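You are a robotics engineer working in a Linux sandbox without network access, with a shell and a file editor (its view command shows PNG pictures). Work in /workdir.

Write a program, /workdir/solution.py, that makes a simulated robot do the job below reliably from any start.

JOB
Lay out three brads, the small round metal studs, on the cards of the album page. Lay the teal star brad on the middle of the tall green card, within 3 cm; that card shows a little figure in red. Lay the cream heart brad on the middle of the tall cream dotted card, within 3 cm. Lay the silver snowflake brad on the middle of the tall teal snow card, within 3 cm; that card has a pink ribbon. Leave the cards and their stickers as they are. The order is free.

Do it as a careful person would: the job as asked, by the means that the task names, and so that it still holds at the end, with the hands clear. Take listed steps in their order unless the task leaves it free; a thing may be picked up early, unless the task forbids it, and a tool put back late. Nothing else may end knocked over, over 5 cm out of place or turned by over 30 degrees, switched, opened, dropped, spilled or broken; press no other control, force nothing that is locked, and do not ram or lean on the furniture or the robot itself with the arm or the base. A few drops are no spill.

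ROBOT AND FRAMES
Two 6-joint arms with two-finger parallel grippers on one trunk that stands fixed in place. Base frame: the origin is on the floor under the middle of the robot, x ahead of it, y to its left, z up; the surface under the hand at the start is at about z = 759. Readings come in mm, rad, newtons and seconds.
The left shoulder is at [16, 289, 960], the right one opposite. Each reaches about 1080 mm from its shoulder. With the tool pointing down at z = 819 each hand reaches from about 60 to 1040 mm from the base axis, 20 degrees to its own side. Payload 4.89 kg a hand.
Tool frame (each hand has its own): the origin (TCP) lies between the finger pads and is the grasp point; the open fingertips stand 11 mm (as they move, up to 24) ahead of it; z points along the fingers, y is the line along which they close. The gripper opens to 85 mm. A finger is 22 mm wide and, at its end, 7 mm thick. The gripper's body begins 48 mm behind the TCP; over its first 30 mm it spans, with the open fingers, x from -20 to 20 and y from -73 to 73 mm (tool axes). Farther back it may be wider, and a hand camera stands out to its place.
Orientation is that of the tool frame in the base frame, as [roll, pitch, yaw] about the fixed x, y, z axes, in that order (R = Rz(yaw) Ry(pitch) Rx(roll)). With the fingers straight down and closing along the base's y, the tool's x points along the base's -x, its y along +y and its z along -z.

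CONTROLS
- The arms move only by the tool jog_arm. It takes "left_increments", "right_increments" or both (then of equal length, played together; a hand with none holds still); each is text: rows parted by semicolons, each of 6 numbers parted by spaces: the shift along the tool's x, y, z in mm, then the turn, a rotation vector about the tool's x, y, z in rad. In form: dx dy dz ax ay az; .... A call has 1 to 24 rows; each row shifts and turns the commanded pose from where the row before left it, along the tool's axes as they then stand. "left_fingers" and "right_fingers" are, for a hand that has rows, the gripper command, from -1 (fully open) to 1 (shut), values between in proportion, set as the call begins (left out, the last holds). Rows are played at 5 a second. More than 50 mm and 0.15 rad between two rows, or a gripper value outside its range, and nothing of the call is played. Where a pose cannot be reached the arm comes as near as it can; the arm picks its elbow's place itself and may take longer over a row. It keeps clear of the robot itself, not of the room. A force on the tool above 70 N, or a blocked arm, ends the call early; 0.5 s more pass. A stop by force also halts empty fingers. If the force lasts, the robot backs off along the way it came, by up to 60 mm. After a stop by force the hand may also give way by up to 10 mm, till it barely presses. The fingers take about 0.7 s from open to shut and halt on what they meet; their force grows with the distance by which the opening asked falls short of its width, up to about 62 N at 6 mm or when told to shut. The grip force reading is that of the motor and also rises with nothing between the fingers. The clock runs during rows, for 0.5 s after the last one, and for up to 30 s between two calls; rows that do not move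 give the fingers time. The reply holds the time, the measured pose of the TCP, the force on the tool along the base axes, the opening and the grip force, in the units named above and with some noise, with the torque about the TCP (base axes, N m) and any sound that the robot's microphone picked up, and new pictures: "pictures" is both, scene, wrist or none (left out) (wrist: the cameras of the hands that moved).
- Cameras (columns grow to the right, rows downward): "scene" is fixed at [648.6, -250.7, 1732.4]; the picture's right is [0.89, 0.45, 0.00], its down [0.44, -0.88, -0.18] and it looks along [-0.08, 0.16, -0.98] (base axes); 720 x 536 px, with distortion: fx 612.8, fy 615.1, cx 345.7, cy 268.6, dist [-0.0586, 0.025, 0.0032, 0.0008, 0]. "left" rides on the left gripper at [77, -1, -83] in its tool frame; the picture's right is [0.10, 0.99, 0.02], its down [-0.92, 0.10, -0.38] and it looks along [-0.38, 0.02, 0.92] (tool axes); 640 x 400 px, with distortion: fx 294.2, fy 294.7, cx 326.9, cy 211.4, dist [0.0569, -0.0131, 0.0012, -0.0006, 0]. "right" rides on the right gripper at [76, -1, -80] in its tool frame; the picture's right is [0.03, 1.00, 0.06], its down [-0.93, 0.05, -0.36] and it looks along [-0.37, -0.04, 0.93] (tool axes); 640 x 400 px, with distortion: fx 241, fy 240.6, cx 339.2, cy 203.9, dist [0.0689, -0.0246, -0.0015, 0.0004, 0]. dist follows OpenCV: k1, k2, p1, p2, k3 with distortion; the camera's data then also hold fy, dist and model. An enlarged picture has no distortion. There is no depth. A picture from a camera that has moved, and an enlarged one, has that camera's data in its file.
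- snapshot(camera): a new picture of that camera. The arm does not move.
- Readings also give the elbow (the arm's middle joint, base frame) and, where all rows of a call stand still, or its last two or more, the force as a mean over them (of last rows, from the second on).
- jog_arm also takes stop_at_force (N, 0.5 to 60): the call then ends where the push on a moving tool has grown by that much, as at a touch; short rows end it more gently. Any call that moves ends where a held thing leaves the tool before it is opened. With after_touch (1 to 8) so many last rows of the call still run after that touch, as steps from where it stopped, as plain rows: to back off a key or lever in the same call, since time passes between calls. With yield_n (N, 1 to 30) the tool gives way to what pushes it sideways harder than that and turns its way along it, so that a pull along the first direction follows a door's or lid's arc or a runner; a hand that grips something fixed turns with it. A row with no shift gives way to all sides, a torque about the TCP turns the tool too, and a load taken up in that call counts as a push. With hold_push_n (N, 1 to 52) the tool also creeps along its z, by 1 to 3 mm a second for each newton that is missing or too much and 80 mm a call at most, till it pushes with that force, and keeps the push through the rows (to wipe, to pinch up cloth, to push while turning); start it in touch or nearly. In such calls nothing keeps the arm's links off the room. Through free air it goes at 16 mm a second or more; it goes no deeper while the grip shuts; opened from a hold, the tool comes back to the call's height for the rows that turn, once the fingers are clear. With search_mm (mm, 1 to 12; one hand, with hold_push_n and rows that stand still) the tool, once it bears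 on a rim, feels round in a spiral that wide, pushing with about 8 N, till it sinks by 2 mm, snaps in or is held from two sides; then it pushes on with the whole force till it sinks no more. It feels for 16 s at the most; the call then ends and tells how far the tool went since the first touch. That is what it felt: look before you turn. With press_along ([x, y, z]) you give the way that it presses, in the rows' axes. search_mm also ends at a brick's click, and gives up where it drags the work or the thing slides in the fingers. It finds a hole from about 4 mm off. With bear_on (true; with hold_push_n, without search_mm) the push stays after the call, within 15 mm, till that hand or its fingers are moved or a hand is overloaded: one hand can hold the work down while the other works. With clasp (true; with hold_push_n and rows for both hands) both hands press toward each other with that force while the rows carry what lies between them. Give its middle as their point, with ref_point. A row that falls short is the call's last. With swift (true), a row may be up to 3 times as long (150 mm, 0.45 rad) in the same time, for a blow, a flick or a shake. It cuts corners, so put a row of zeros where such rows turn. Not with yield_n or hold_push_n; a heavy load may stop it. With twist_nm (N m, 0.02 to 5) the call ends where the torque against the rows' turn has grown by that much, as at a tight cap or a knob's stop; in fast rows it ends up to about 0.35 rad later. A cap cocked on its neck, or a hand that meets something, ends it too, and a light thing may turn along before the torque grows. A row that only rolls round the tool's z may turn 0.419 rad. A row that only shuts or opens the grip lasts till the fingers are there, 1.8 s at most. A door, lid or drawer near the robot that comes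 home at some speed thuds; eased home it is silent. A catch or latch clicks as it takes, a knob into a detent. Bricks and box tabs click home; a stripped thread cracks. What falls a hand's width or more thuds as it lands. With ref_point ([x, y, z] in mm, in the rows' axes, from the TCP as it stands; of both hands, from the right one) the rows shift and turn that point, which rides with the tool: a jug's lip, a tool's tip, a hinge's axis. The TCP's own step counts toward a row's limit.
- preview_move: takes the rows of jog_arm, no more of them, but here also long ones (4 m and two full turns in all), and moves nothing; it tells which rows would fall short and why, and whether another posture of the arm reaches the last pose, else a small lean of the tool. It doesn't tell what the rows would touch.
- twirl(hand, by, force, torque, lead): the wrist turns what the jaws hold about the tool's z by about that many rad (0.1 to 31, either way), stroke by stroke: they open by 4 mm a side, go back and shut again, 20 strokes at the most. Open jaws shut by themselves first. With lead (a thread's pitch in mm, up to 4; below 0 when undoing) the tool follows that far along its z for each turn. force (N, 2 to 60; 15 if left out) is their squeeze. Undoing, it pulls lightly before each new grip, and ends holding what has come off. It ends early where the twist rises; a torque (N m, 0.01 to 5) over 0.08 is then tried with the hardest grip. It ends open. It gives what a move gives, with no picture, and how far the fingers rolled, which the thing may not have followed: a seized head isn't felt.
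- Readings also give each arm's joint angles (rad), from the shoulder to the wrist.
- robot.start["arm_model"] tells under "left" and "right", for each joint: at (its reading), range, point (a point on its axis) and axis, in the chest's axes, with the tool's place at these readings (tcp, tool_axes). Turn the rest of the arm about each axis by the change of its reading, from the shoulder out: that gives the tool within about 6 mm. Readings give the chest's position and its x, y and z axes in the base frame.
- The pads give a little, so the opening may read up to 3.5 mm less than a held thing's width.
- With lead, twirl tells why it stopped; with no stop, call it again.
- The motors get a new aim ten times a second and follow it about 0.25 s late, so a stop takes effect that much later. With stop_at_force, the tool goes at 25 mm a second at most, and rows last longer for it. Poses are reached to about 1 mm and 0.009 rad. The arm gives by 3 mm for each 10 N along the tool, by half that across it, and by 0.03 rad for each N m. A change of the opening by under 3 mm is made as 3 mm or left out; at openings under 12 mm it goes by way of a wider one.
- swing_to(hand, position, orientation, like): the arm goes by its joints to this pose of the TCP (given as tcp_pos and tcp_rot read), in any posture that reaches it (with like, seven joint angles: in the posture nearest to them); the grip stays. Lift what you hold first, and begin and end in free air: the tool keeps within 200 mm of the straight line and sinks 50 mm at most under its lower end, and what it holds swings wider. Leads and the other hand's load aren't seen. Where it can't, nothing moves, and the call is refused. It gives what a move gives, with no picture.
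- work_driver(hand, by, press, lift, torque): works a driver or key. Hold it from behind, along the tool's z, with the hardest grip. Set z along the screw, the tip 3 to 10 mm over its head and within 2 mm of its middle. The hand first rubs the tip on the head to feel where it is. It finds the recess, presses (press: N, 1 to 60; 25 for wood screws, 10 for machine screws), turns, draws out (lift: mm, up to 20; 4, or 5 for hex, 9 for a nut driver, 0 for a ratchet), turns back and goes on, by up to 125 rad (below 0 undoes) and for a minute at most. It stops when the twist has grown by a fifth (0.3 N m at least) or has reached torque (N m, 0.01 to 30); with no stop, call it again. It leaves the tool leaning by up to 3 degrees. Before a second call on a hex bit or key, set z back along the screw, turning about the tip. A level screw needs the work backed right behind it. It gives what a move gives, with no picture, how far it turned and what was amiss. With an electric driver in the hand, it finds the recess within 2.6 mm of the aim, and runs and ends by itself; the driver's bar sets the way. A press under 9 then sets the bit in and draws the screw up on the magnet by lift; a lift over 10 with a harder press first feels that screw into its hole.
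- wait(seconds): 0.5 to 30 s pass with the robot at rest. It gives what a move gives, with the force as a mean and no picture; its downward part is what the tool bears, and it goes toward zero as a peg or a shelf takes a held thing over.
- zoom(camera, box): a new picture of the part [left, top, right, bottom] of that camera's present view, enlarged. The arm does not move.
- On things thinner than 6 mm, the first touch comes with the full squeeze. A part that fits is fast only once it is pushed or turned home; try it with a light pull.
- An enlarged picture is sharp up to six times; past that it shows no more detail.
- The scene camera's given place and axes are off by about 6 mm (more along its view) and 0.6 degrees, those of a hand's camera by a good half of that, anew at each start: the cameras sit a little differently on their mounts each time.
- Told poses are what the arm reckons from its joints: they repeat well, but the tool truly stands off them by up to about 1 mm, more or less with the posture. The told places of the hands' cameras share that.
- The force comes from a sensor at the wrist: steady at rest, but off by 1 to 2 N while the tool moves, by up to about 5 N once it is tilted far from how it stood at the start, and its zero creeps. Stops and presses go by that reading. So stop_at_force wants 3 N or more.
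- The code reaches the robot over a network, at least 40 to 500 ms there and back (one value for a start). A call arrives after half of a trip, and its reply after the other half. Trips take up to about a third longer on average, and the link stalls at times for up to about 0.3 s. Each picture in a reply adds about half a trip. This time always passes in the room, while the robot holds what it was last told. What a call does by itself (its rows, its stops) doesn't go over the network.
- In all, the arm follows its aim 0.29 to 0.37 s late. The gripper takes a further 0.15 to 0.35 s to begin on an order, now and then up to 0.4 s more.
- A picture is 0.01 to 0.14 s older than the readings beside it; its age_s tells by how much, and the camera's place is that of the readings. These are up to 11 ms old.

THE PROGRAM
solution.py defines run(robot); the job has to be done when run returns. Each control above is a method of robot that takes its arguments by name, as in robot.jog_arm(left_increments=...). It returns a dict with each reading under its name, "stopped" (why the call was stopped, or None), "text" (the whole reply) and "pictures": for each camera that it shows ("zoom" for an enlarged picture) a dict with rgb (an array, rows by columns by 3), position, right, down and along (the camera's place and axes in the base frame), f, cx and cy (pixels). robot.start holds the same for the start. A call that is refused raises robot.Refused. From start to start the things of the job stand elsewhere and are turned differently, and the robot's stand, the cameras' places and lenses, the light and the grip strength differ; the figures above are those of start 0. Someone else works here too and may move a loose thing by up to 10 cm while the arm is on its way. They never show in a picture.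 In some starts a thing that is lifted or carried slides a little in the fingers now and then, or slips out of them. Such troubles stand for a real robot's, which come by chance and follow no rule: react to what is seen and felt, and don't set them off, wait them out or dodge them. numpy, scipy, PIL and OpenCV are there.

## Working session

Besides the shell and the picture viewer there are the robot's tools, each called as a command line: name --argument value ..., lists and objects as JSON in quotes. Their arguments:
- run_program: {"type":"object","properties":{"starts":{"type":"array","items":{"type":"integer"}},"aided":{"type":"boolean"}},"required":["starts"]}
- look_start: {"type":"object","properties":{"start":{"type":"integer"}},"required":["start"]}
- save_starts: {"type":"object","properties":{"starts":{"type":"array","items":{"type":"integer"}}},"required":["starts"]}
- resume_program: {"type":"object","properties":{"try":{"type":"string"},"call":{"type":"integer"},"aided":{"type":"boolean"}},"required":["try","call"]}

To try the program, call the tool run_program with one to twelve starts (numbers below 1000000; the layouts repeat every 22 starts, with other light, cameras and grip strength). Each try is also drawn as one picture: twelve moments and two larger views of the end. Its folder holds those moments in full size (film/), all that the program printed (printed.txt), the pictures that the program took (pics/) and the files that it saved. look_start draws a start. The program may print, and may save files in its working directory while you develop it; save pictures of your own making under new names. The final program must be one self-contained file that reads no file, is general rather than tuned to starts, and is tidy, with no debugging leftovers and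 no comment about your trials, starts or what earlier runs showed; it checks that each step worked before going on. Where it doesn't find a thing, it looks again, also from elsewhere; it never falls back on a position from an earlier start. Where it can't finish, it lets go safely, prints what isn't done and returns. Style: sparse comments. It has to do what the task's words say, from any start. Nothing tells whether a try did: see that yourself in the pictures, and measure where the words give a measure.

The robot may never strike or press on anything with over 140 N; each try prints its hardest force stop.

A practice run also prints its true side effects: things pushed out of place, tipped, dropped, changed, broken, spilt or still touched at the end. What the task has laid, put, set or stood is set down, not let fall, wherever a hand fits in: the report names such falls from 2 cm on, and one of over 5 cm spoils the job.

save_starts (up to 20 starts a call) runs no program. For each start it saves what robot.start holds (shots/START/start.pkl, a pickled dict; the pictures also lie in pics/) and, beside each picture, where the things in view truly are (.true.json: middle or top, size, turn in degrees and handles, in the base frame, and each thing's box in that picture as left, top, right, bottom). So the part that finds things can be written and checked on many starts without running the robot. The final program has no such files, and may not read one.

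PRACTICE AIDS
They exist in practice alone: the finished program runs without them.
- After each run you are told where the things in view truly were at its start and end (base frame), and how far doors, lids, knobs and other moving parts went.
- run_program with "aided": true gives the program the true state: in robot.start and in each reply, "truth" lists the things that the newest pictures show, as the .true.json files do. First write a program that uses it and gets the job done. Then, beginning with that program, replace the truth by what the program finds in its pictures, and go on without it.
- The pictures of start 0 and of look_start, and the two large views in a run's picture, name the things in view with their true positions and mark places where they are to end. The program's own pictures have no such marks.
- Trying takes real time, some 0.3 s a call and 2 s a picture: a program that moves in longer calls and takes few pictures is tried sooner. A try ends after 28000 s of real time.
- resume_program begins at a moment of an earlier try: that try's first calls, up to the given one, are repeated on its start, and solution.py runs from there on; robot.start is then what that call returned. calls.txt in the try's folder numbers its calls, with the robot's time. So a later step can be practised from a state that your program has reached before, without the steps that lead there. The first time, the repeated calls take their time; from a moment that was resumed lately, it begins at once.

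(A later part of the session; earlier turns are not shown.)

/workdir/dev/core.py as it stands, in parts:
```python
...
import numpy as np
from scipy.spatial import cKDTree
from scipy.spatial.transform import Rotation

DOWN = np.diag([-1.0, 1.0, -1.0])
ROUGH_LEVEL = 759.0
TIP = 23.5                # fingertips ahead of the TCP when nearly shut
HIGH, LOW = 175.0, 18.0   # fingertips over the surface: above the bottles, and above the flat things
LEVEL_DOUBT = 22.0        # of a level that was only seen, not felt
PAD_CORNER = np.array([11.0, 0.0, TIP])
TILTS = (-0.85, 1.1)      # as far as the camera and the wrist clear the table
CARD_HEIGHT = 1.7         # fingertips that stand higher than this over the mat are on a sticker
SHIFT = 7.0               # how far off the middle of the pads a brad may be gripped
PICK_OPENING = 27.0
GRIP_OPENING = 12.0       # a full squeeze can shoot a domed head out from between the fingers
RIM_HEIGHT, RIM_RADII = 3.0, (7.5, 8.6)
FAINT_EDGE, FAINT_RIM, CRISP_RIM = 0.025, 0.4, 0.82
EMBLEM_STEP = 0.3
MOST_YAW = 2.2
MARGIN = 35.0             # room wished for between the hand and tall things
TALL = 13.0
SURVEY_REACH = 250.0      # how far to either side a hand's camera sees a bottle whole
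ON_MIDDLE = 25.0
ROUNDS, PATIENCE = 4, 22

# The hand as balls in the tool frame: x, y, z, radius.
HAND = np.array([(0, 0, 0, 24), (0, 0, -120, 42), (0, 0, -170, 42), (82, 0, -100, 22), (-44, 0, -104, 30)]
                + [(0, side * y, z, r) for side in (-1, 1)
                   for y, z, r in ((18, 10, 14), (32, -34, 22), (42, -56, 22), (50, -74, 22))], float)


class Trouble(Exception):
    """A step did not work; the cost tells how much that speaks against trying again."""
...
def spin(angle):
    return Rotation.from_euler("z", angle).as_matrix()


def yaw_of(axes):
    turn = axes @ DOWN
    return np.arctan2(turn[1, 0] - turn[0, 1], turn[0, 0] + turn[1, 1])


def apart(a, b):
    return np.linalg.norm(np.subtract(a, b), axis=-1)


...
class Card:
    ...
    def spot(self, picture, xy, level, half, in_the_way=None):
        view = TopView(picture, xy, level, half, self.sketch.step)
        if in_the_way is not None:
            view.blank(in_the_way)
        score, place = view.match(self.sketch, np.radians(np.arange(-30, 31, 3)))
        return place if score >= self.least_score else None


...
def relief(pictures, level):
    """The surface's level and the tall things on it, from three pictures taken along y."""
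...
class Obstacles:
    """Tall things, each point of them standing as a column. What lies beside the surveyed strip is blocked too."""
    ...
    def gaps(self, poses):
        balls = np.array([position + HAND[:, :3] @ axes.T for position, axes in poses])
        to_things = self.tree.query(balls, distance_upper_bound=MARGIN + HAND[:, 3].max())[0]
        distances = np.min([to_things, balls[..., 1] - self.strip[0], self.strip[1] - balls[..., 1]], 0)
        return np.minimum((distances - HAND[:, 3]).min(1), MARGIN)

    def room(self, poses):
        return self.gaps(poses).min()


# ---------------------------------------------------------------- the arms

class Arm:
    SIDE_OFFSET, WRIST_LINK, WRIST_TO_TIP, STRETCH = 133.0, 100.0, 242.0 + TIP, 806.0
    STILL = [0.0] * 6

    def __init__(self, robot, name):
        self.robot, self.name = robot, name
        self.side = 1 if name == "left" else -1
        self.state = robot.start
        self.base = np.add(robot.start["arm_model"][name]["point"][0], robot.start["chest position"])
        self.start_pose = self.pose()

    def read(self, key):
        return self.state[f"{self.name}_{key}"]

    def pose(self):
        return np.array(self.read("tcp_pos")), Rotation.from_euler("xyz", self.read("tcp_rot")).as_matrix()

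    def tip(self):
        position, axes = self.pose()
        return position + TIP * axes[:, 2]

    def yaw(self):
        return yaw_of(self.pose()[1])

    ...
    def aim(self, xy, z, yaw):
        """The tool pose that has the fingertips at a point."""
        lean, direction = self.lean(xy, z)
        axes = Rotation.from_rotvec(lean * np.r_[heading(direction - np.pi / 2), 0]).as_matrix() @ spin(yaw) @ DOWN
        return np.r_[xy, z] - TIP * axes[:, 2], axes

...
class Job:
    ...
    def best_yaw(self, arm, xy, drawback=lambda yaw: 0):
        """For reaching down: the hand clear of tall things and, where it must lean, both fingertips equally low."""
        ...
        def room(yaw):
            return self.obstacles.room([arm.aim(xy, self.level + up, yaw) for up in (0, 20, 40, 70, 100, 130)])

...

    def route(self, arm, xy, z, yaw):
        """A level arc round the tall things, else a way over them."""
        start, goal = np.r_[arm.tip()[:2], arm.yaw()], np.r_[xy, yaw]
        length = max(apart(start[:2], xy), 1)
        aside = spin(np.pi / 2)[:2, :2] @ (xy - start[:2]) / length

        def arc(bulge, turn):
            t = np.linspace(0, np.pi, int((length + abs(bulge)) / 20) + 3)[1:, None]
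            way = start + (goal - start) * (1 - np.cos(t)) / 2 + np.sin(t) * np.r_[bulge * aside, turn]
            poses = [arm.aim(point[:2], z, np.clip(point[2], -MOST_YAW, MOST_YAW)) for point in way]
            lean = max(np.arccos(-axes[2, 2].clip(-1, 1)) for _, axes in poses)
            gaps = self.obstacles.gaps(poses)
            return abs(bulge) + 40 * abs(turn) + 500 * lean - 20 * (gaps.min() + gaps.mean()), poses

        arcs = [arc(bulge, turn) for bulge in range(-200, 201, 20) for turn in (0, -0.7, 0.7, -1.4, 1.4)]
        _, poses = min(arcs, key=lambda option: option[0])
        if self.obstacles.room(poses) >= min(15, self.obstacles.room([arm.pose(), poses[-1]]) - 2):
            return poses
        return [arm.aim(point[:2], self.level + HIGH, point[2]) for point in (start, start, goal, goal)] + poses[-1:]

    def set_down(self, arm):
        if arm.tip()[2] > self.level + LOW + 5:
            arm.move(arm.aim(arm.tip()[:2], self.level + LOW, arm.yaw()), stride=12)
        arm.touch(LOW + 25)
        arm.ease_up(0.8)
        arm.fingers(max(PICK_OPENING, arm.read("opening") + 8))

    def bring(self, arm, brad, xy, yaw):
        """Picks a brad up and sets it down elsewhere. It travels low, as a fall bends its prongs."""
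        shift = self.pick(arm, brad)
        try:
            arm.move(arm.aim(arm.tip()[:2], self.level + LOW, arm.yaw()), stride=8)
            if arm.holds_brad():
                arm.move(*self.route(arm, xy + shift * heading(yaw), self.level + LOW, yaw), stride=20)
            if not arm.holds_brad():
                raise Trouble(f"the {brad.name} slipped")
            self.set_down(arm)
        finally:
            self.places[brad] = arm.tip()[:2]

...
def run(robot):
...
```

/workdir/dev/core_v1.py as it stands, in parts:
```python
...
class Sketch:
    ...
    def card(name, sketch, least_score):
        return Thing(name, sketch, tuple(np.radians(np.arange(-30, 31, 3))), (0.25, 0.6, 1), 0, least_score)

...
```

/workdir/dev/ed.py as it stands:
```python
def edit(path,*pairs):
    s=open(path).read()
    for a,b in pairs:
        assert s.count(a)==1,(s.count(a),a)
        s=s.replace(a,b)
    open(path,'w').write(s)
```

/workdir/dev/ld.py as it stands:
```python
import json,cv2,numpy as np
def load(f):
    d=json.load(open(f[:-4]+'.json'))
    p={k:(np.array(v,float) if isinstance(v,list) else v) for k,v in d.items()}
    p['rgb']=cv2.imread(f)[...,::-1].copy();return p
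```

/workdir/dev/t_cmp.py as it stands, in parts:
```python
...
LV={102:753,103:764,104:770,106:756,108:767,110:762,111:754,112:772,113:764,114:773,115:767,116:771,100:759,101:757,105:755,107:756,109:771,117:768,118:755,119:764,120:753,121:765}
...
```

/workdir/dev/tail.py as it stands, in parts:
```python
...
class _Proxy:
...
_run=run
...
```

View /tmp/a.png

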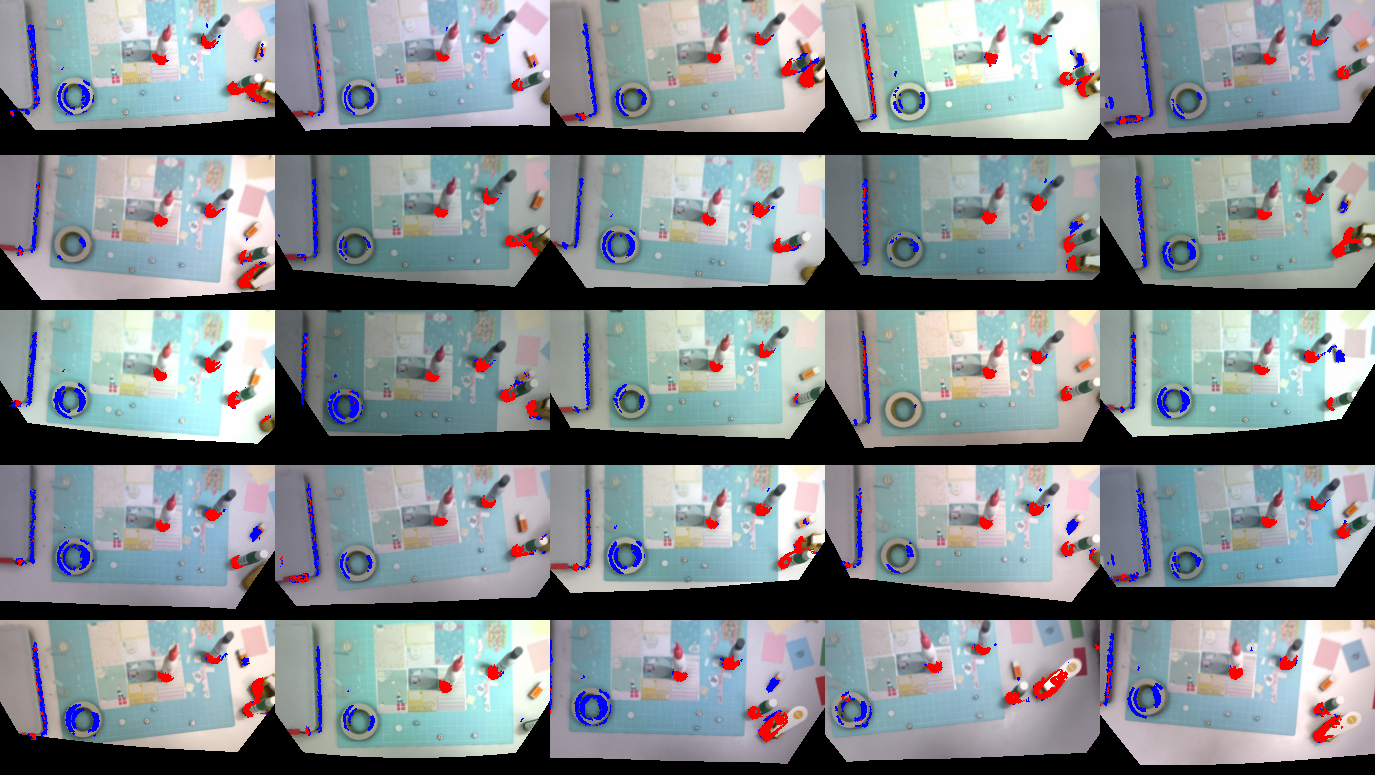

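```bash
cd /workdir && cat > dev/t_fam.py <<'E'
import sys,glob,pickle,time;sys.path.insert(0,'/workdir/dev')
from core import *
from ld import load
from t_cmp import LV
from multiprocessing import Pool
class R: pass
def go(run):
    s=int(run[-3:]);lv=LV[s];rng=np.random.default_rng(s)
    fs=[f for f in sorted(glob.glob(run+'/pics/*t.png')) if '000_' not in f]
    t=np.vstack([relief([load(f) for f in g],lv)[1] for g in (fs[:3],fs[-3:])])
    r=R();r.start=pickle.load(open(f'shots/{s%22}/start.pkl','rb'));j=Job(r);j.level=lv
    p=load(sorted(glob.glob(run+'/pics/*_scene.png'))[1]);C=[b.card.spot(p,[750,0],lv,(350,500)) for b in j.brads];page=(C[0]+C[2])/2
    out=[]
    for k in range(5):
        xy=page+[rng.uniform(-260,-160),rng.uniform(-300,-60)];goal=C[2];arm=j.arms[1]
        j.obstacles=O=Obstacles(t,lv,(min(xy[1]+30,page[1])-250,page[1]+250))
        line=rng.uniform(0,np.pi)
        try: y0=j.best_yaw(arm,xy,lambda y:1.5*np.arcsin(np.sin(y-line))**2);y1=j.best_yaw(arm,goal)
        except Trouble: continue
        start,g=np.r_[xy,y0],np.r_[goal,y1];length=apart(xy,goal);aside=spin(np.pi/2)[:2,:2]@(goal-xy)/length;A=[]
        for bulge in range(-300,301,20):
            for turn in (0,-0.7,0.7,-1.4,1.4):
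                tt=np.linspace(0,np.pi,int((length+abs(bulge))/20)+3)[1:,None]
                way=start+(g-start)*(1-np.cos(tt))/2+np.sin(tt)*np.r_[bulge*aside,turn]
                poses=[arm.aim(q[:2],lv+18,np.clip(q[2],-MOST_YAW,MOST_YAW)) for q in way];gaps=O.gaps(poses)
                lean=max(np.arccos(-ax[2,2].clip(-1,1)) for _,ax in poses)
                A.append((abs(bulge)+40*abs(turn)+500*lean-20*(gaps.min()+gaps.mean()),bulge,gaps.min(),way[:,0].min()-page[0],way[:,0].max()-page[0]))
        A=np.array(A);a=A[abs(A[:,1])<=200];out.append(np.r_[xy-page,a[a[:,0].argmin(),1:3],A[A[:,0].argmin(),1:],O.room([arm.aim(xy,lv+18,y0)])])
    return out
if __name__=='__main__':
    X=np.array(sum(Pool().map(go,sorted(glob.glob('runs/02[567]_*'))),[]));np.set_printoptions(suppress=True)
    print(len(X),'room<15: ±200',(X[:,3]<15).sum(),'±300',(X[:,5]<15).sum(),' room<25',(X[:,3]<25).sum(),(X[:,5]<25).sum(),'x range',X[:,6].min(),X[:,7].max())
    print(X[X[:,3]<20].round())
E
time OMP_NUM_THREADS=1 timeout 570 python dev/t_fam.py
```

```text
108 room<15: ±200 9 ±300 6  room<25 49 40 x range -305.54999770285735 110.94201991908437
[[-182. -170.  -40.   18.  -40.   18. -178.   87.   35.]
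 [-178. -284.    0.   19.  280.   27. -255.   91.   35.]
 [-162. -290.    0.   16.    0.   16. -160.   92.   20.]
 [-210. -242. -200.   17. -200.   17. -199.   95.   35.]
 [-215. -174.  -60.   20.  -60.   20. -211.   71.   35.]
 [-258. -282.    0.   11.    0.   11. -256.   75.   35.]
 [-163. -109.  -60.   20.  -60.   20. -161.   75.   34.]
 [-253. -264.  -20.   20.  240.   28. -283.   83.   35.]
 [-210. -259.  -20.   10.  280.   29. -262.   83.   35.]
 [-187. -266.    0.   15.    0.   15. -185.   88.   30.]
 [-190. -154.  -40.   17.  -40.   17. -186.   88.   35.]
 [-217. -177.  -40.   18.  -40.   18. -213.   88.   35.]
 [-249. -262.  -20.   12.  -20.   12. -246.   88.   35.]
 [-214. -269.    0.   16.    0.   16. -212.   71.   30.]
 [-165. -178.  200.   20.  260.   29. -187.   78.   35.]
 [-210. -224.    0.   17.  260.   35. -242.   78.   35.]
 [-213. -293.    0.   15.  300.   33. -285.   87.   35.]
 [-240. -236.  -40.   19.  240.   28. -265.   80.   35.]
 [-256. -274.  -20.   15.  300.   31. -306.   78.   35.]
 [-245. -179.  -60.   14.  -60.   14. -241.   93.   35.]
 [-193. -250.  -20.   17.  -20.   17. -190.   93.   35.]
 [-172. -262.    0.   15.    0.   15. -170.   84.   34.]
 [-172. -282.   20.   16.   20.   16. -172.   81.   27.]
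 [-204. -296.  -20.   19.  -20.   19. -200.   88.   35.]
 [-162. -268.  -20.   10.  -20.   10. -158.   88.   35.]
 [-195. -161.  -60.   20.  -60.   20. -190.   93.   35.]
 [-225. -253.  -20.   18.  -20.   18. -222.   93.   35.]]
real	1m21.387s
user	2m26.503s
sys	0m1.011s
```

```bash
cd /workdir && python - <<'E'
import sys;sys.path.insert(0,'dev')
from ed import edit
s=open('dev/core.py').read()
a=s.index('    def route(self');b=s.index('    def set_down(self')
s=s[:a]+'''    def route(self, arm, xy, z, yaw):
        """A short and roomy level way round the tall things, else a way over them."""
        def poses_of(points):
            return [arm.aim(point[:2], z, point[2]) for point in points]

        start, goal = np.r_[arm.tip()[:2], arm.yaw()], np.r_[xy, yaw]
        low = np.r_[np.minimum(start[:2], xy) - DETOUR, -MOST_YAW]
        high = np.r_[np.maximum(start[:2], xy) + DETOUR, MOST_YAW]
        grid = np.meshgrid(*map(np.arange, low, high + ROUTE_CELL / 2, ROUTE_CELL))
        nodes = np.vstack([start, goal, np.stack(grid, -1).reshape(-1, 3)])
        tolls = 1 + 80 * (1 - self.obstacles.gaps(poses_of(nodes)) / MARGIN) ** 2
        poses = poses_of(cheapest_way(nodes / ROUTE_CELL, tolls)[1:] * ROUTE_CELL)
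        if self.obstacles.room(poses) >= min(15, self.obstacles.room([arm.pose(), poses[-1]]) - 2):
            return poses
        return [arm.aim(point[:2], self.level + HIGH, point[2]) for point in (start, start, goal, goal)] + poses[-1:]

'''+s[b:]
open('dev/core.py','w').write(s)
edit('dev/core.py',
('from scipy.spatial import cKDTree\n','from scipy.sparse import csr_matrix\nfrom scipy.sparse.csgraph import dijkstra\nfrom scipy.spatial import cKDTree\n'),
('ON_MIDDLE = 25.0\n','ROUTE_CELL, DETOUR = np.array([20.0, 20.0, 0.4]), np.array([60.0, 200.0])\nON_MIDDLE = 25.0\n'),
('''        return self.gaps(poses).min()
''','''        return self.gaps(poses).min()


def cheapest_way(nodes, tolls):
    """From the first node to the second through the others, which lie on a unit grid, with rounded corners."""
    one, other = cKDTree(nodes).query_pairs(1.8, output_type="ndarray").T
    costs = (apart(nodes[one], nodes[other]) + 1e-3) * (tolls[one] + tolls[other])
    graph = csr_matrix((costs, (one, other)), (len(nodes), len(nodes)))
    onward = dijkstra(graph, directed=False, indices=1, return_predecessors=True)[1]
    visited = [0]
    while visited[-1] != 1:
        visited.append(onward[visited[-1]])
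    way = nodes[visited]
    for _ in range(2):
        way[1:-1] = (way[:-2] + 2 * way[1:-1] + way[2:]) / 4
    return way
'''),
('self.level + LOW, yaw), stride=20)','self.level + LOW, yaw), stride=22)'))
s=open('dev/t_fam.py').read()
a=s.index('        start,g=');b=s.index('    return out')
s=s[:a]+'''        pos,ax=arm.aim(xy,lv+18,y0);arm.state={'right_tcp_pos':pos,'right_tcp_rot':Rotation.from_matrix(ax).as_euler('xyz')}
        t0=time.process_time();P=j.route(arm,goal,lv+18,y1);dt=time.process_time()-t0
        tips=np.array([p+TIP*a[:,2] for p,a in P]);ys=np.array([yaw_of(a) for _,a in P])
        out.append(np.r_[O.room(P),O.room([arm.pose(),P[-1]]),tips[:,2].max()-lv,len(P),tips[:,:2].min(0)-page,tips[:,:2].max(0)-page,abs(np.diff(ys)).sum(),dt])
'''+s[b:s.index("    print(len(X)")]+"    print('room ends top n xmin ymin xmax ymax turn dt');print(np.percentile(X,[0,5,25,50,95,100],axis=0).round(1))\n"
open('dev/t_fam2.py','w').write(s)
E
time OMP_NUM_THREADS=1 timeout 570 python dev/t_fam2.py
```

```text
room ends top n xmin ymin xmax ymax turn dt
[[  18.3   19.7   18.    13.  -244.5 -365.1   71.  -109.     0.2    0.3]
 [  23.8   31.4   18.    14.4 -234.2 -274.8   72.6  -93.3    0.4    0.3]
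 [  27.9   35.    18.    17.  -214.6 -232.1   80.8   15.     0.7    0.4]
 [  31.3   35.    18.    20.  -193.  -158.6   86.    26.     1.2    0.4]
 [  35.    35.    18.    27.  -160.5  -92.   100.2   51.4    2.5    0.5]
 [  35.    35.    18.    29.  -142.3  -89.   123.    57.5    4.8    0.6]]
real	1m21.256s
user	2m26.956s
sys	0m0.316s
```

```bash
cd /workdir && cat dev/core.py dev/tail.py > solution.py; k=$(ls runs/027_start107/pics/*_zoom.png | grep -n "/137_" | cut -d: -f1); grep zoom runs/027_start107/calls.txt | sed -n "${k}p"
```

```text
111 216.3 s zoom
```

resume_program --try "026_start115" --call 26 --aided true

```text
start 115: the program crashed; ended at 51 s after 3 calls; force stops 0; side effects: none; picture: runs/030_start115/film.png
truly, at the start (base frame, mm): teal star brad middle [589.0, -79.0, 769.0], turned 78.0 degrees; green mouse card middle [703.0, 14.0, 767.0], turned -95.0 degrees; cream heart brad middle [534.0, -251.0, 769.0], turned -141.0 degrees; cream dotted card middle [860.0, 8.0, 767.0], turned -95.0 degrees; silver snowflake brad middle [563.0, -31.0, 769.0], turned 15.0 degrees; teal snow card middle [848.0, -200.0, 767.0], turned -95.0 degrees; dark grey cap middle [729.0, -347.0, 848.0], turned -95.0 degrees; white paint cap middle [606.0, -430.0, 846.0], turned -90.0 degrees; red tip cap middle [701.0, -173.0, 889.0], turned -95.0 degrees; grey paint bottle middle [729.0, -347.0, 808.0], turned -95.0 degrees; masking tape roll middle [608.0, 132.0, 776.0], turned -95.0 degrees; green paint bottle middle [606.0, -430.0, 806.0], turned -90.0 degrees; zigzag border cutout middle [650.0, -308.0, 767.0], turned -95.0 degrees; white paper label middle [694.0, -334.0, 766.0], turned -95.0 degrees; grey snowflake cutout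 middle [700.0, -306.0, 766.0], turned -95.0 degrees; pink ticket cutout middle [711.0, -321.0, 766.0], turned -95.0 degrees
truly, at the end (base frame, mm): teal star brad middle [617.0, -73.0, 769.0], turned 57.0 degrees; green mouse card middle [703.0, 14.0, 767.0], turned -95.0 degrees; cream heart brad middle [534.0, -251.0, 769.0], turned -141.0 degrees; cream dotted card middle [860.0, 8.0, 767.0], turned -95.0 degrees; silver snowflake brad middle [563.0, -31.0, 769.0], turned 15.0 degrees; teal snow card middle [848.0, -200.0, 767.0], turned -95.0 degrees; white paint cap middle [606.0, -430.0, 846.0], turned -90.0 degrees; circle punch lever middle [527.0, -588.0, 824.0], turned to -15.0 degrees (shut -15.0, open 1.0); green paint bottle middle [606.0, -430.0, 806.0], turned -90.0 degrees; inner red case latch middle [600.0, 351.0, 787.0], turned to -0.0 degrees (shut 0.0, open 80.0); yellow circle punch middle [526.0, -587.0, 790.0], turned 13.0 degrees; outer red case latch middle [614.0, 546.0, 787.0], turned to -0.0 degrees (shut 0.0, open 80.0); frosted snowflake middle [619.0, -260.0, 766.0], turned -95.0 degrees; zigzag border cutout middle [650.0, -308.0, 767.0], turned -95.0 degrees
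truly, parts that move: inner red case latch turns from 0 (shut) to 80 (open) degrees: -0 at the start, -0 to -0 on the way, -0 at the end; circle punch lever turns from -15 (shut) to 1 (open) degrees: -15 at the start, -15 to -15 on the way, -15 at the end; circle punch ram slides from -14 (shut) to 2 (open) mm: -13.6 at the start, -13.6 to -13.6 on the way, -13.6 at the end; outer red case latch turns from 0 (shut) to 80 (open) degrees: -0 at the start, -0 to -0 on the way, -0 at the end
Traceback (most recent call last):
  File "solution.py", line 1011, in run
    try: _run(_Proxy(robot))
         ~~~~^^^^^^^^^^^^^^^
  File "solution.py", line 926, in run
    job.do()
    ~~~~~~^^
  File "solution.py", line 907, in do
    if not any([self.settle(brad) for brad in self.brads]):
                ~~~~~~~~~~~^^^^^^
  File "solution.py", line 888, in settle
    arm = self.prepare(brad)
  File "solution.py", line 873, in prepare
    self.search_card(brad.card)
    ~~~~~~~~~~~~~~~~^^^^^^^^^^^
  File "solution.py", line 634, in search_card
    for picture, tile in self.scan(self.page + [(0, 0), (90, 110), (90, -110), (-90, 110), (-90, -110)], 180):
                         ~~~~~~~~~^^^^^^^^^^^^^^^^^^^^^^^^^^^^^^^^^^^^^^^^^^^^^^^^^^^^^^^^^^^^^^^^^^^^^^^^^^^
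  File "solution.py", line 626, in scan
    yield self.zoom(None, tile, half), tile
          ~~~~~~~~~^^^^^^^^^^^^^^^^^^
  File "solution.py", line 560, in zoom
    camera = arm.camera() if arm else self.robot.start["pictures"]["scene"]
                                      ~~~~~~~~~~~~~~~~~~~~~~~~~~~~^^^^^^^^^
KeyError: 'scene'
```

```bash
cd /workdir && python - <<'E'
import sys;sys.path.insert(0,'dev')
from ed import edit
edit('dev/tail.py',('''    try: _run(_Proxy(robot))
''','''    p=_Proxy(robot)
    if 'scene' not in p.start['pictures']: p.start={**p.start,'pictures':{c:p.snapshot(camera=c)['pictures'][c] for c in ('scene','left','right')}}
    try: _run(p)
'''))
E
cat dev/core.py dev/tail.py > solution.py
```

```text
(no output)
```

resume_program --try "026_start115" --call 26 --aided true

```text
start 115: the program ran to its end; ended at 767 s after 410 calls; force stops 0; side effects: none; picture: runs/031_start115/film.png
truly, at the start (base frame, mm): teal star brad middle [589.0, -79.0, 769.0], turned 78.0 degrees; green mouse card middle [703.0, 14.0, 767.0], turned -95.0 degrees; cream heart brad middle [534.0, -251.0, 769.0], turned -141.0 degrees; cream dotted card middle [860.0, 8.0, 767.0], turned -95.0 degrees; silver snowflake brad middle [563.0, -31.0, 769.0], turned 15.0 degrees; teal snow card middle [848.0, -200.0, 767.0], turned -95.0 degrees; dark grey cap middle [729.0, -347.0, 848.0], turned -95.0 degrees; white paint cap middle [606.0, -430.0, 846.0], turned -90.0 degrees; red tip cap middle [701.0, -173.0, 889.0], turned -95.0 degrees; grey paint bottle middle [729.0, -347.0, 808.0], turned -95.0 degrees; masking tape roll middle [608.0, 132.0, 776.0], turned -95.0 degrees; green paint bottle middle [606.0, -430.0,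 806.0], turned -90.0 degrees; zigzag border cutout middle [650.0, -308.0, 767.0], turned -95.0 degrees; white paper label middle [694.0, -334.0, 766.0], turned -95.0 degrees; grey snowflake cutout middle [700.0, -306.0, 766.0], turned -95.0 degrees; pink ticket cutout middle [711.0, -321.0, 766.0], turned -95.0 degrees
truly, at the end (base frame, mm): teal star brad middle [709.0, 20.0, 770.0], turned 0.0 degrees; green mouse card middle [703.0, 14.0, 767.0], turned -95.0 degrees; cream heart brad middle [865.0, 10.0, 770.0], turned -173.0 degrees; cream dotted card middle [860.0, 8.0, 767.0], turned -95.0 degrees; silver snowflake brad middle [844.0, -202.0, 770.0], turned 0.0 degrees; teal snow card middle [848.0, -200.0, 767.0], turned -95.0 degrees; white paint cap middle [606.0, -430.0, 846.0], turned -90.0 degrees; circle punch lever middle [527.0, -588.0, 824.0], turned to -15.0 degrees (shut -15.0, open 1.0); green paint bottle middle [606.0, -430.0, 806.0], turned -90.0 degrees; inner red case latch middle [600.0, 351.0, 787.0], turned to -0.0 degrees (shut 0.0, open 80.0); yellow circle punch middle [526.0, -587.0, 790.0], turned 13.0 degrees; outer red case latch middle [614.0, 546.0, 787.0], turned to -0.0 degrees (shut 0.0, open 80.0); frosted snowflake middle [619.0, -260.0, 766.0], turned -95.0 degrees; zigzag border cutout middle [650.0, -308.0, 767.0], turned -95.0 degrees
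truly, parts that move: teal star brad long prong turns from 0 (shut) to 90 (open) degrees: 90 at the start, 90 to 91 on the way, 91 at the end; teal star brad short prong turns from 0 (shut) to 90 (open) degrees: 90 at the start, 90 to 90.1 on the way, 90.1 at the end; inner red case latch turns from 0 (shut) to 80 (open) degrees: -0 at the start, -0 to -0 on the way, -0 at the end; circle punch lever turns from -15 (shut) to 1 (open) degrees: -15 at the start, -15 to -15 on the way, -15 at the end; circle punch ram slides from -14 (shut) to 2 (open) mm: -13.6 at the start, -13.6 to -13.6 on the way, -13.6 at the end; outer red case latch turns from 0 (shut) to 80 (open) degrees: -0 at the start, -0 to -0 on the way, -0 at the end; cream heart brad long prong turns from 0 (shut) to 90 (open) degrees: 90 at the start, 90 to 90.7 on the way, 90.7 at the end; cream heart brad short prong turns from 0 (shut) to 90 (open) degrees: 90 at the start, 90 to 90.3 on the way, 90.3 at the end
cream heart brad: stopped in row 13 (left hand): the held thing left the tool; the commanded pose is now the measured one
The teal star brad lies on the middle of the green card.
The cream heart brad lies on the middle of the cream dotted card.
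The silver snowflake brad lies on the middle of the teal snow card.
```

resume_program --try "027_start107" --call 111 --aided true

```text
start 107: the program ran to its end; ended at 1063 s after 444 calls; force stops 0; side effects: none; picture: runs/032_start107/film.png
truly, at the start (base frame, mm): teal star brad middle [571.0, -157.0, 758.0], turned -53.0 degrees; green mouse card middle [743.0, 87.0, 756.0], turned -92.0 degrees; cream heart brad middle [621.0, -165.0, 758.0], turned 110.0 degrees; cream dotted card middle [899.0, 90.0, 756.0], turned -92.0 degrees; silver snowflake brad middle [599.0, -234.0, 758.0], turned 119.0 degrees; teal snow card middle [901.0, -118.0, 756.0], turned -92.0 degrees; white paint cap middle [624.0, -361.0, 836.0], turned -108.0 degrees; circle punch lever middle [581.0, -431.0, 813.0], turned to -15.0 degrees (shut -15.0, open 1.0); green paint bottle middle [624.0, -361.0, 796.0], turned -108.0 degrees; masking tape roll middle [640.0, 198.0, 765.0], turned -92.0 degrees; white foam dot middle [616.0, 71.0, 756.0], turned -92.0 degrees; yellow circle punch middle [581.0, -431.0, 780.0], turned 44.0 degrees; frosted snowflake middle [676.0, -192.0, 756.0], turned -92.0 degrees; zigzag border cutout middle [710.0, -237.0, 756.0], turned -92.0 degrees; red tip cap middle [752.0, -100.0, 879.0], turned -92.0 degrees; small frosted pot middle [741.0, 249.0, 770.0], turned -92.0 degrees
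truly, at the end (base frame, mm): teal star brad middle [740.0, 88.0, 759.0], turned -6.0 degrees; green mouse card middle [743.0, 87.0, 756.0], turned -92.0 degrees; cream heart brad middle [895.0, 91.0, 759.0], turned -179.0 degrees; cream dotted card middle [899.0, 90.0, 756.0], turned -92.0 degrees; silver snowflake brad middle [892.0, -116.0, 759.0], turned -3.0 degrees; teal snow card middle [901.0, -118.0, 756.0], turned -92.0 degrees; circle punch lever middle [581.0, -431.0, 813.0], turned to -15.0 degrees (shut -15.0, open 1.0); circle punch ram middle [582.0, -432.0, 791.0], slid to -13.6 (shut -14.0, open 2.0); white paint cap middle [624.0, -361.0, 836.0], turned -108.0 degrees; yellow circle punch middle [581.0, -431.0, 780.0], turned 44.0 degrees; green paint bottle middle [624.0, -361.0, 796.0], turned -108.0 degrees; inner red case latch middle [624.0, 420.0, 776.0], turned to -0.0 degrees (shut 0.0, open 80.0)
truly, parts that move: circle punch lever turns from -15 (shut) to 1 (open) degrees: -15 at the start, -15 to -15 on the way, -15 at the end; inner red case latch turns from 0 (shut) to 80 (open) degrees: -0 at the start, -0 to -0 on the way, -0 at the end; silver snowflake brad long prong turns from 0 (shut) to 90 (open) degrees: 90 at the start, 90 to 90.2 on the way, 90.2 at the end; silver snowflake brad short prong turns from 0 (shut) to 90 (open) degrees: 90 at the start, 90 to 90 on the way, 90 at the end; circle punch ram slides from -14 (shut) to 2 (open) mm: -13.6 at the start, -13.6 to -13.6 on the way, -13.6 at the end; teal star brad long prong turns from 0 (shut) to 90 (open) degrees: 90 at the start, 90 to 90 on the way, 90 at the end; teal star brad short prong turns from 0 (shut) to 90 (open) degrees: 90.2 at the start, 90.2 to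 90.2 on the way, 90.2 at the end; cream heart brad long prong turns from 0 (shut) to 90 (open) degrees: 90.2 at the start, 90.2 to 90.2 on the way, 90.2 at the end
silver snowflake brad: the silver snowflake brad lies face down
silver snowflake brad: the silver snowflake brad lies face down
silver snowflake brad: stopped in row 15 (right hand): the held thing left the tool; the commanded pose is now the measured one
silver snowflake brad: stopped in row 11 (right hand): the held thing left the tool; the commanded pose is now the measured one
The teal star brad lies on the middle of the green card.
The cream heart brad lies on the middle of the cream dotted card.
The silver snowflake brad lies on the middle of the teal snow card.
```

```bash
cd /workdir && python - <<'E'
s=open('dev/core.py').read()
a=s.index('DOWN = np.diag');b=s.index('# The hand as balls')
s=s[:a]+'''DOWN = np.diag([-1.0, 1.0, -1.0])
TIP = 23.5                # fingertips ahead of the TCP when nearly shut
PAD_CORNER = np.array([11.0, 0.0, TIP])
MOST_YAW = 2.2
TILTS = (-0.85, 1.1)      # as far as the camera and the wrist clear the table

ROUGH_LEVEL = 759.0
LEVEL_DOUBT = 22.0        # of a level that was only seen, not felt
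HIGH, LOW = 175.0, 18.0   # fingertips over the surface: above the bottles, and above the flat things
CARD_HEIGHT = 1.7         # fingertips that stand higher than this over the mat are on a sticker

PICK_OPENING, GRIP_OPENING = 27.0, 12.0
SHIFT = 7.0               # how far off the middle of the pads a brad may be gripped

RIM_HEIGHT, RIM_RADII = 3.0, (7.5, 8.6)
FAINT_EDGE, FAINT_RIM, CRISP_RIM = 0.025, 0.4, 0.82
EMBLEM_STEP = 0.3

TALL = 13.0
MARGIN = 35.0             # room wished for between the hand and tall things
SURVEY_REACH = 250.0      # how far to either side a hand's camera sees a bottle whole
ROUTE_CELL = np.array([20.0, 20.0, 0.4])
DETOUR = np.array([60.0, 200.0])

ON_MIDDLE = 25.0
ROUNDS, PATIENCE = 4, 22

'''+s[b:]
open('dev/core.py','w').write(s)
import ast,re
t=ast.parse(s);names=set()
for n in ast.walk(t):
    if isinstance(n,(ast.FunctionDef,ast.ClassDef)): names.add(n.name)
    if isinstance(n,ast.Name): names.add(n.id)
    if isinstance(n,ast.arg): names.add(n.arg)
import builtins
print([k for k in names if len(re.findall(r'\b'+k+r'\b',s))<2 and not hasattr(builtins,k)],max(map(len,s.split('\n'))))
import sys;sys.path.insert(0,'dev');import core
print([k for k in names if k.isupper() and not hasattr(core,k)])
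E
cp dev/core.py dev/core_v7.py; cp dev/core.py solution.py; grep -n -E "truth|open\(|pickle" solution.py; wc -l solution.py
```

```text
[] 120
['WRIST_LINK', 'STILL', 'FACE', 'WRIST_TO_TIP', 'SIDE_OFFSET', 'STRETCH']
936 solution.py
```

run_program --starts '[208,209,210,211,212,213,214,215,216,217,218,219]'

```text
start 208: the program ran to its end; ended at 235 s after 138 calls; force stops 0; side effects: none; picture: runs/033_start208/film.png
truly, at the start (base frame, mm): teal star brad middle [649.0, -4.0, 755.0], turned 72.0 degrees; green mouse card middle [725.0, 142.0, 753.0], turned -83.0 degrees; cream heart brad middle [606.0, 21.0, 755.0], turned 150.0 degrees; cream dotted card middle [879.0, 168.0, 753.0], turned -83.0 degrees; silver snowflake brad middle [598.0, -140.0, 755.0], turned -24.0 degrees; teal snow card middle [912.0, -37.0, 753.0], turned -83.0 degrees; white paint cap middle [644.0, -335.0, 833.0], turned -55.0 degrees; green paint bottle middle [644.0, -335.0, 793.0], turned -55.0 degrees; circle punch lever middle [690.0, -395.0, 811.0], turned to -15.0 degrees (shut -15.0, open 1.0); dark grey cap middle [826.0, -206.0, 835.0], turned -83.0 degrees; masking tape roll middle [608.0, 237.0, 762.0], turned -83.0 degrees; circle punch ram middle [689.0, -396.0, 788.0], slid to -13.6 (shut -14.0, open 2.0); zigzag border cutout middle [741.0, -184.0, 754.0], turned -83.0 degrees; frosted snowflake middle [701.0, -144.0, 753.0], turned -83.0 degrees; small frosted pot middle [700.0, 302.0, 765.0], turned -83.0 degrees; yellow circle punch middle [690.0, -395.0, 777.0], turned -53.0 degrees
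truly, at the end (base frame, mm): teal star brad middle [722.0, 142.0, 756.0], turned 5.0 degrees; green mouse card middle [725.0, 142.0, 753.0], turned -83.0 degrees; cream heart brad middle [876.0, 165.0, 756.0], turned 180.0 degrees; cream dotted card middle [879.0, 168.0, 753.0], turned -83.0 degrees; silver snowflake brad middle [911.0, -38.0, 756.0], turned 32.0 degrees; teal snow card middle [912.0, -37.0, 753.0], turned -83.0 degrees; inner red case latch middle [547.0, 445.0, 775.0], turned to -0.0 degrees (shut 0.0, open 80.0); white paint cap middle [644.0, -335.0, 833.0], turned -55.0 degrees; green paint bottle middle [644.0, -335.0, 793.0], turned -55.0 degrees; outer red case latch middle [519.0, 645.0, 775.0], turned to -0.0 degrees (shut 0.0, open 80.0); masking tape roll middle [608.0, 237.0, 762.0], turned -83.0 degrees; circle punch lever middle [690.0, -395.0, 811.0], turned to -15.0 degrees (shut -15.0, open 1.0)
truly, parts that move: circle punch lever turns from -15 (shut) to 1 (open) degrees: -15 at the start, -15 to -15 on the way, -15 at the end; circle punch ram slides from -14 (shut) to 2 (open) mm: -13.6 at the start, -13.6 to -13.6 on the way, -13.6 at the end; inner red case latch turns from 0 (shut) to 80 (open) degrees: -0 at the start, -0 to -0 on the way, -0 at the end; outer red case latch turns from 0 (shut) to 80 (open) degrees: -0 at the start, -0 to -0 on the way, -0 at the end; cream heart brad short prong turns from 0 (shut) to 90 (open) degrees: 90 at the start, 90 to 90.6 on the way, 90.6 at the end; teal star brad short prong turns from 0 (shut) to 90 (open) degrees: 90 at the start, 90 to 90.1 on the way, 90.1 at the end; cream heart brad long prong turns from 0 (shut) to 90 (open) degrees: 90 at the start, 90 to 90.3 on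 the way, 90.3 at the end; teal star brad long prong turns from 0 (shut) to 90 (open) degrees: 90 at the start, 90 to 91 on the way, 91 at the end
teal star brad: stopped in row 10 (left hand): the held thing left the tool; the commanded pose is now the measured one
The teal star brad lies on the middle of the green card.
The cream heart brad lies on the middle of the cream dotted card.
The silver snowflake brad lies on the middle of the teal snow card.

start 209: the program ran to its end; ended at 190 s after 118 calls; force stops 0; side effects: none; picture: runs/033_start209/film.png
truly, at the start (base frame, mm): teal star brad middle [602.0, 27.0, 767.0], turned -113.0 degrees; green mouse card middle [710.0, 111.0, 765.0], turned -88.0 degrees; cream heart brad middle [555.0, -55.0, 767.0], turned 166.0 degrees; cream dotted card middle [866.0, 123.0, 765.0], turned -88.0 degrees; silver snowflake brad middle [560.0, -174.0, 767.0], turned 26.0 degrees; teal snow card middle [879.0, -85.0, 765.0], turned -88.0 degrees; white paint cap middle [594.0, -358.0, 844.0], turned -41.0 degrees; dark grey cap middle [777.0, -245.0, 846.0], turned -88.0 degrees; green paint bottle middle [594.0, -358.0, 805.0], turned -41.0 degrees; grey paint bottle middle [777.0, -245.0, 807.0], turned -88.0 degrees; small frosted pot middle [700.0, 273.0, 778.0], turned -88.0 degrees; eraser middle [715.0, -384.0, 768.0], turned -40.0 degrees; gingham paper scrap middle [741.0, 297.0, 764.0], turned -88.0 degrees; zigzag border cutout middle [695.0, -215.0, 765.0], turned -88.0 degrees; tiny holly cutout middle [695.0, 332.0, 762.0], turned -75.0 degrees; white paper label middle [741.0, -236.0, 765.0], turned -88.0 degrees
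truly, at the end (base frame, mm): teal star brad middle [711.0, 115.0, 768.0], turned -178.0 degrees; green mouse card middle [710.0, 111.0, 765.0], turned -88.0 degrees; cream heart brad middle [869.0, 125.0, 768.0], turned -178.0 degrees; cream dotted card middle [866.0, 123.0, 765.0], turned -88.0 degrees; silver snowflake brad middle [879.0, -86.0, 768.0], turned -6.0 degrees; teal snow card middle [879.0, -85.0, 765.0], turned -88.0 degrees; white paint cap middle [594.0, -358.0, 844.0], turned -41.0 degrees; circle punch lever middle [575.0, -490.0, 822.0], turned to -15.0 degrees (shut -15.0, open 1.0); inner red case latch middle [564.0, 431.0, 786.0], turned to -0.0 degrees (shut 0.0, open 80.0); circle punch ram middle [574.0, -491.0, 800.0], slid to -13.6 (shut -14.0, open 2.0); green paint bottle middle [594.0, -358.0, 805.0], turned -41.0 degrees; yellow circle punch middle [575.0, -489.0, 788.0], turned -8.0 degrees; masking tape roll middle [602.0, 217.0, 774.0], turned -88.0 degrees; outer red case latch middle [555.0, 631.0, 786.0], turned to -0.0 degrees (shut 0.0, open 80.0)
truly, parts that move: circle punch lever turns from -15 (shut) to 1 (open) degrees: -15 at the start, -15 to -15 on the way, -15 at the end; inner red case latch turns from 0 (shut) to 80 (open) degrees: -0 at the start, -0 to -0 on the way, -0 at the end; outer red case latch turns from 0 (shut) to 80 (open) degrees: -0 at the start, -0 to -0 on the way, -0 at the end; teal star brad long prong turns from 0 (shut) to 90 (open) degrees: 90 at the start, 90 to 90.5 on the way, 90.5 at the end; cream heart brad short prong turns from 0 (shut) to 90 (open) degrees: 90 at the start, 90 to 90.4 on the way, 90.4 at the end; cream heart brad long prong turns from 0 (shut) to 90 (open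) degrees: 90 at the start, 90 to 90 on the way, 90 at the end; teal star brad short prong turns from 0 (shut) to 90 (open) degrees: 90 at the start, 90 to 90.6 on the way, 90.6 at the end; circle punch ram slides from -14 (shut) to 2 (open) mm: -13.6 at the start, -13.6 to -13.6 on the way, -13.6 at the end
The teal star brad lies on the middle of the green card.
The cream heart brad lies on the middle of the cream dotted card.
The silver snowflake brad lies on the middle of the teal snow card.

start 210: the program ran to its end; ended at 228 s after 115 calls; force stops 0; side effects: none; picture: runs/033_start210/film.png
truly, at the start (base frame, mm): teal star brad middle [492.0, -156.0, 761.0], turned -105.0 degrees; green mouse card middle [656.0, 83.0, 759.0], turned -89.0 degrees; cream heart brad middle [554.0, 16.0, 761.0], turned -61.0 degrees; cream dotted card middle [812.0, 94.0, 759.0], turned -89.0 degrees; silver snowflake brad middle [545.0, -105.0, 761.0], turned -146.0 degrees; teal snow card middle [824.0, -114.0, 759.0], turned -89.0 degrees; red tip cap middle [674.0, -103.0, 882.0], turned -89.0 degrees; dark grey cap middle [721.0, -273.0, 840.0], turned -89.0 degrees; frosted snowflake middle [602.0, -199.0, 759.0], turned -89.0 degrees; white paint cap middle [558.0, -397.0, 838.0], turned -94.0 degrees; zigzag border cutout middle [639.0, -242.0, 759.0], turned -89.0 degrees; yellow square cutout middle [628.0, -186.0, 759.0], turned -89.0 degrees; large backing scrap middle [662.0, -217.0, 759.0], turned -89.0 degrees; blue bell cutout middle [668.0, -220.0, 759.0], turned -89.0 degrees; grey paint bottle middle [721.0, -273.0, 801.0], turned -89.0 degrees; white glue bottle middle [674.0, -103.0, 823.0], turned -89.0 degrees
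truly, at the end (base frame, mm): teal star brad middle [652.0, 79.0, 762.0], turned -144.0 degrees; green mouse card middle [656.0, 83.0, 759.0], turned -89.0 degrees; cream heart brad middle [819.0, 89.0, 762.0], turned -26.0 degrees; cream dotted card middle [812.0, 94.0, 759.0], turned -89.0 degrees; silver snowflake brad middle [823.0, -95.0, 762.0], turned -173.0 degrees; teal snow card middle [824.0, -114.0, 759.0], turned -89.0 degrees; white paint cap middle [558.0, -397.0, 838.0], turned -94.0 degrees; inner red case latch middle [519.0, 409.0, 779.0], turned to -0.0 degrees (shut 0.0, open 80.0); circle punch lever middle [536.0, -509.0, 816.0], turned to -15.0 degrees (shut -15.0, open 1.0); green paint bottle middle [558.0, -397.0, 799.0], turned -94.0 degrees; circle punch ram middle [535.0, -510.0, 794.0], slid to -13.6 (shut -14.0, open 2.0); yellow circle punch middle [537.0, -509.0, 783.0], turned -58.0 degrees; outer red case latch middle [512.0, 600.0, 779.0], turned to -0.0 degrees (shut 0.0, open 80.0); masking tape roll middle [549.0, 190.0, 768.0], turned -89.0 degrees; tiny holly cutout middle [600.0, 308.0, 757.0], turned -47.0 degrees; eraser middle [647.0, -426.0, 762.0], turned -64.0 degrees
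truly, parts that move: inner red case latch turns from 0 (shut) to 80 (open) degrees: -0 at the start, -0 to -0 on the way, -0 at the end; circle punch lever turns from -15 (shut) to 1 (open) degrees: -15 at the start, -15 to -15 on the way, -15 at the end; circle punch ram slides from -14 (shut) to 2 (open) mm: -13.6 at the start, -13.6 to -13.6 on the way, -13.6 at the end; outer red case latch turns from 0 (shut) to 80 (open) degrees: -0 at the start, -0 to -0 on the way, -0 at the end; teal star brad long prong turns from 0 (shut) to 90 (open) degrees: 90 at the start, 90 to 90 on the way, 90 at the end; teal star brad short prong turns from 0 (shut) to 90 (open) degrees: 90 at the start, 90 to 90.2 on the way, 90.2 at the end; silver snowflake brad long prong turns from 0 (shut) to 90 (open) degrees: 90 at the start, 90 to 90 on the way, 90 at the end; silver snowflake brad short prong turns from 0 (shut) to 90 (open) degrees: 90 at the start, 90 to 90 on the way, 90 at the end
silver snowflake brad: stopped in row 7 (right hand): the held thing left the tool; the commanded pose is now the measured one
The teal star brad lies on the middle of the green card.
The cream heart brad lies on the middle of the cream dotted card.
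The silver snowflake brad lies on the middle of the teal snow card.

start 211: the program ran to its end; ended at 232 s after 149 calls; force stops 0; side effects: none; picture: runs/033_start211/film.png
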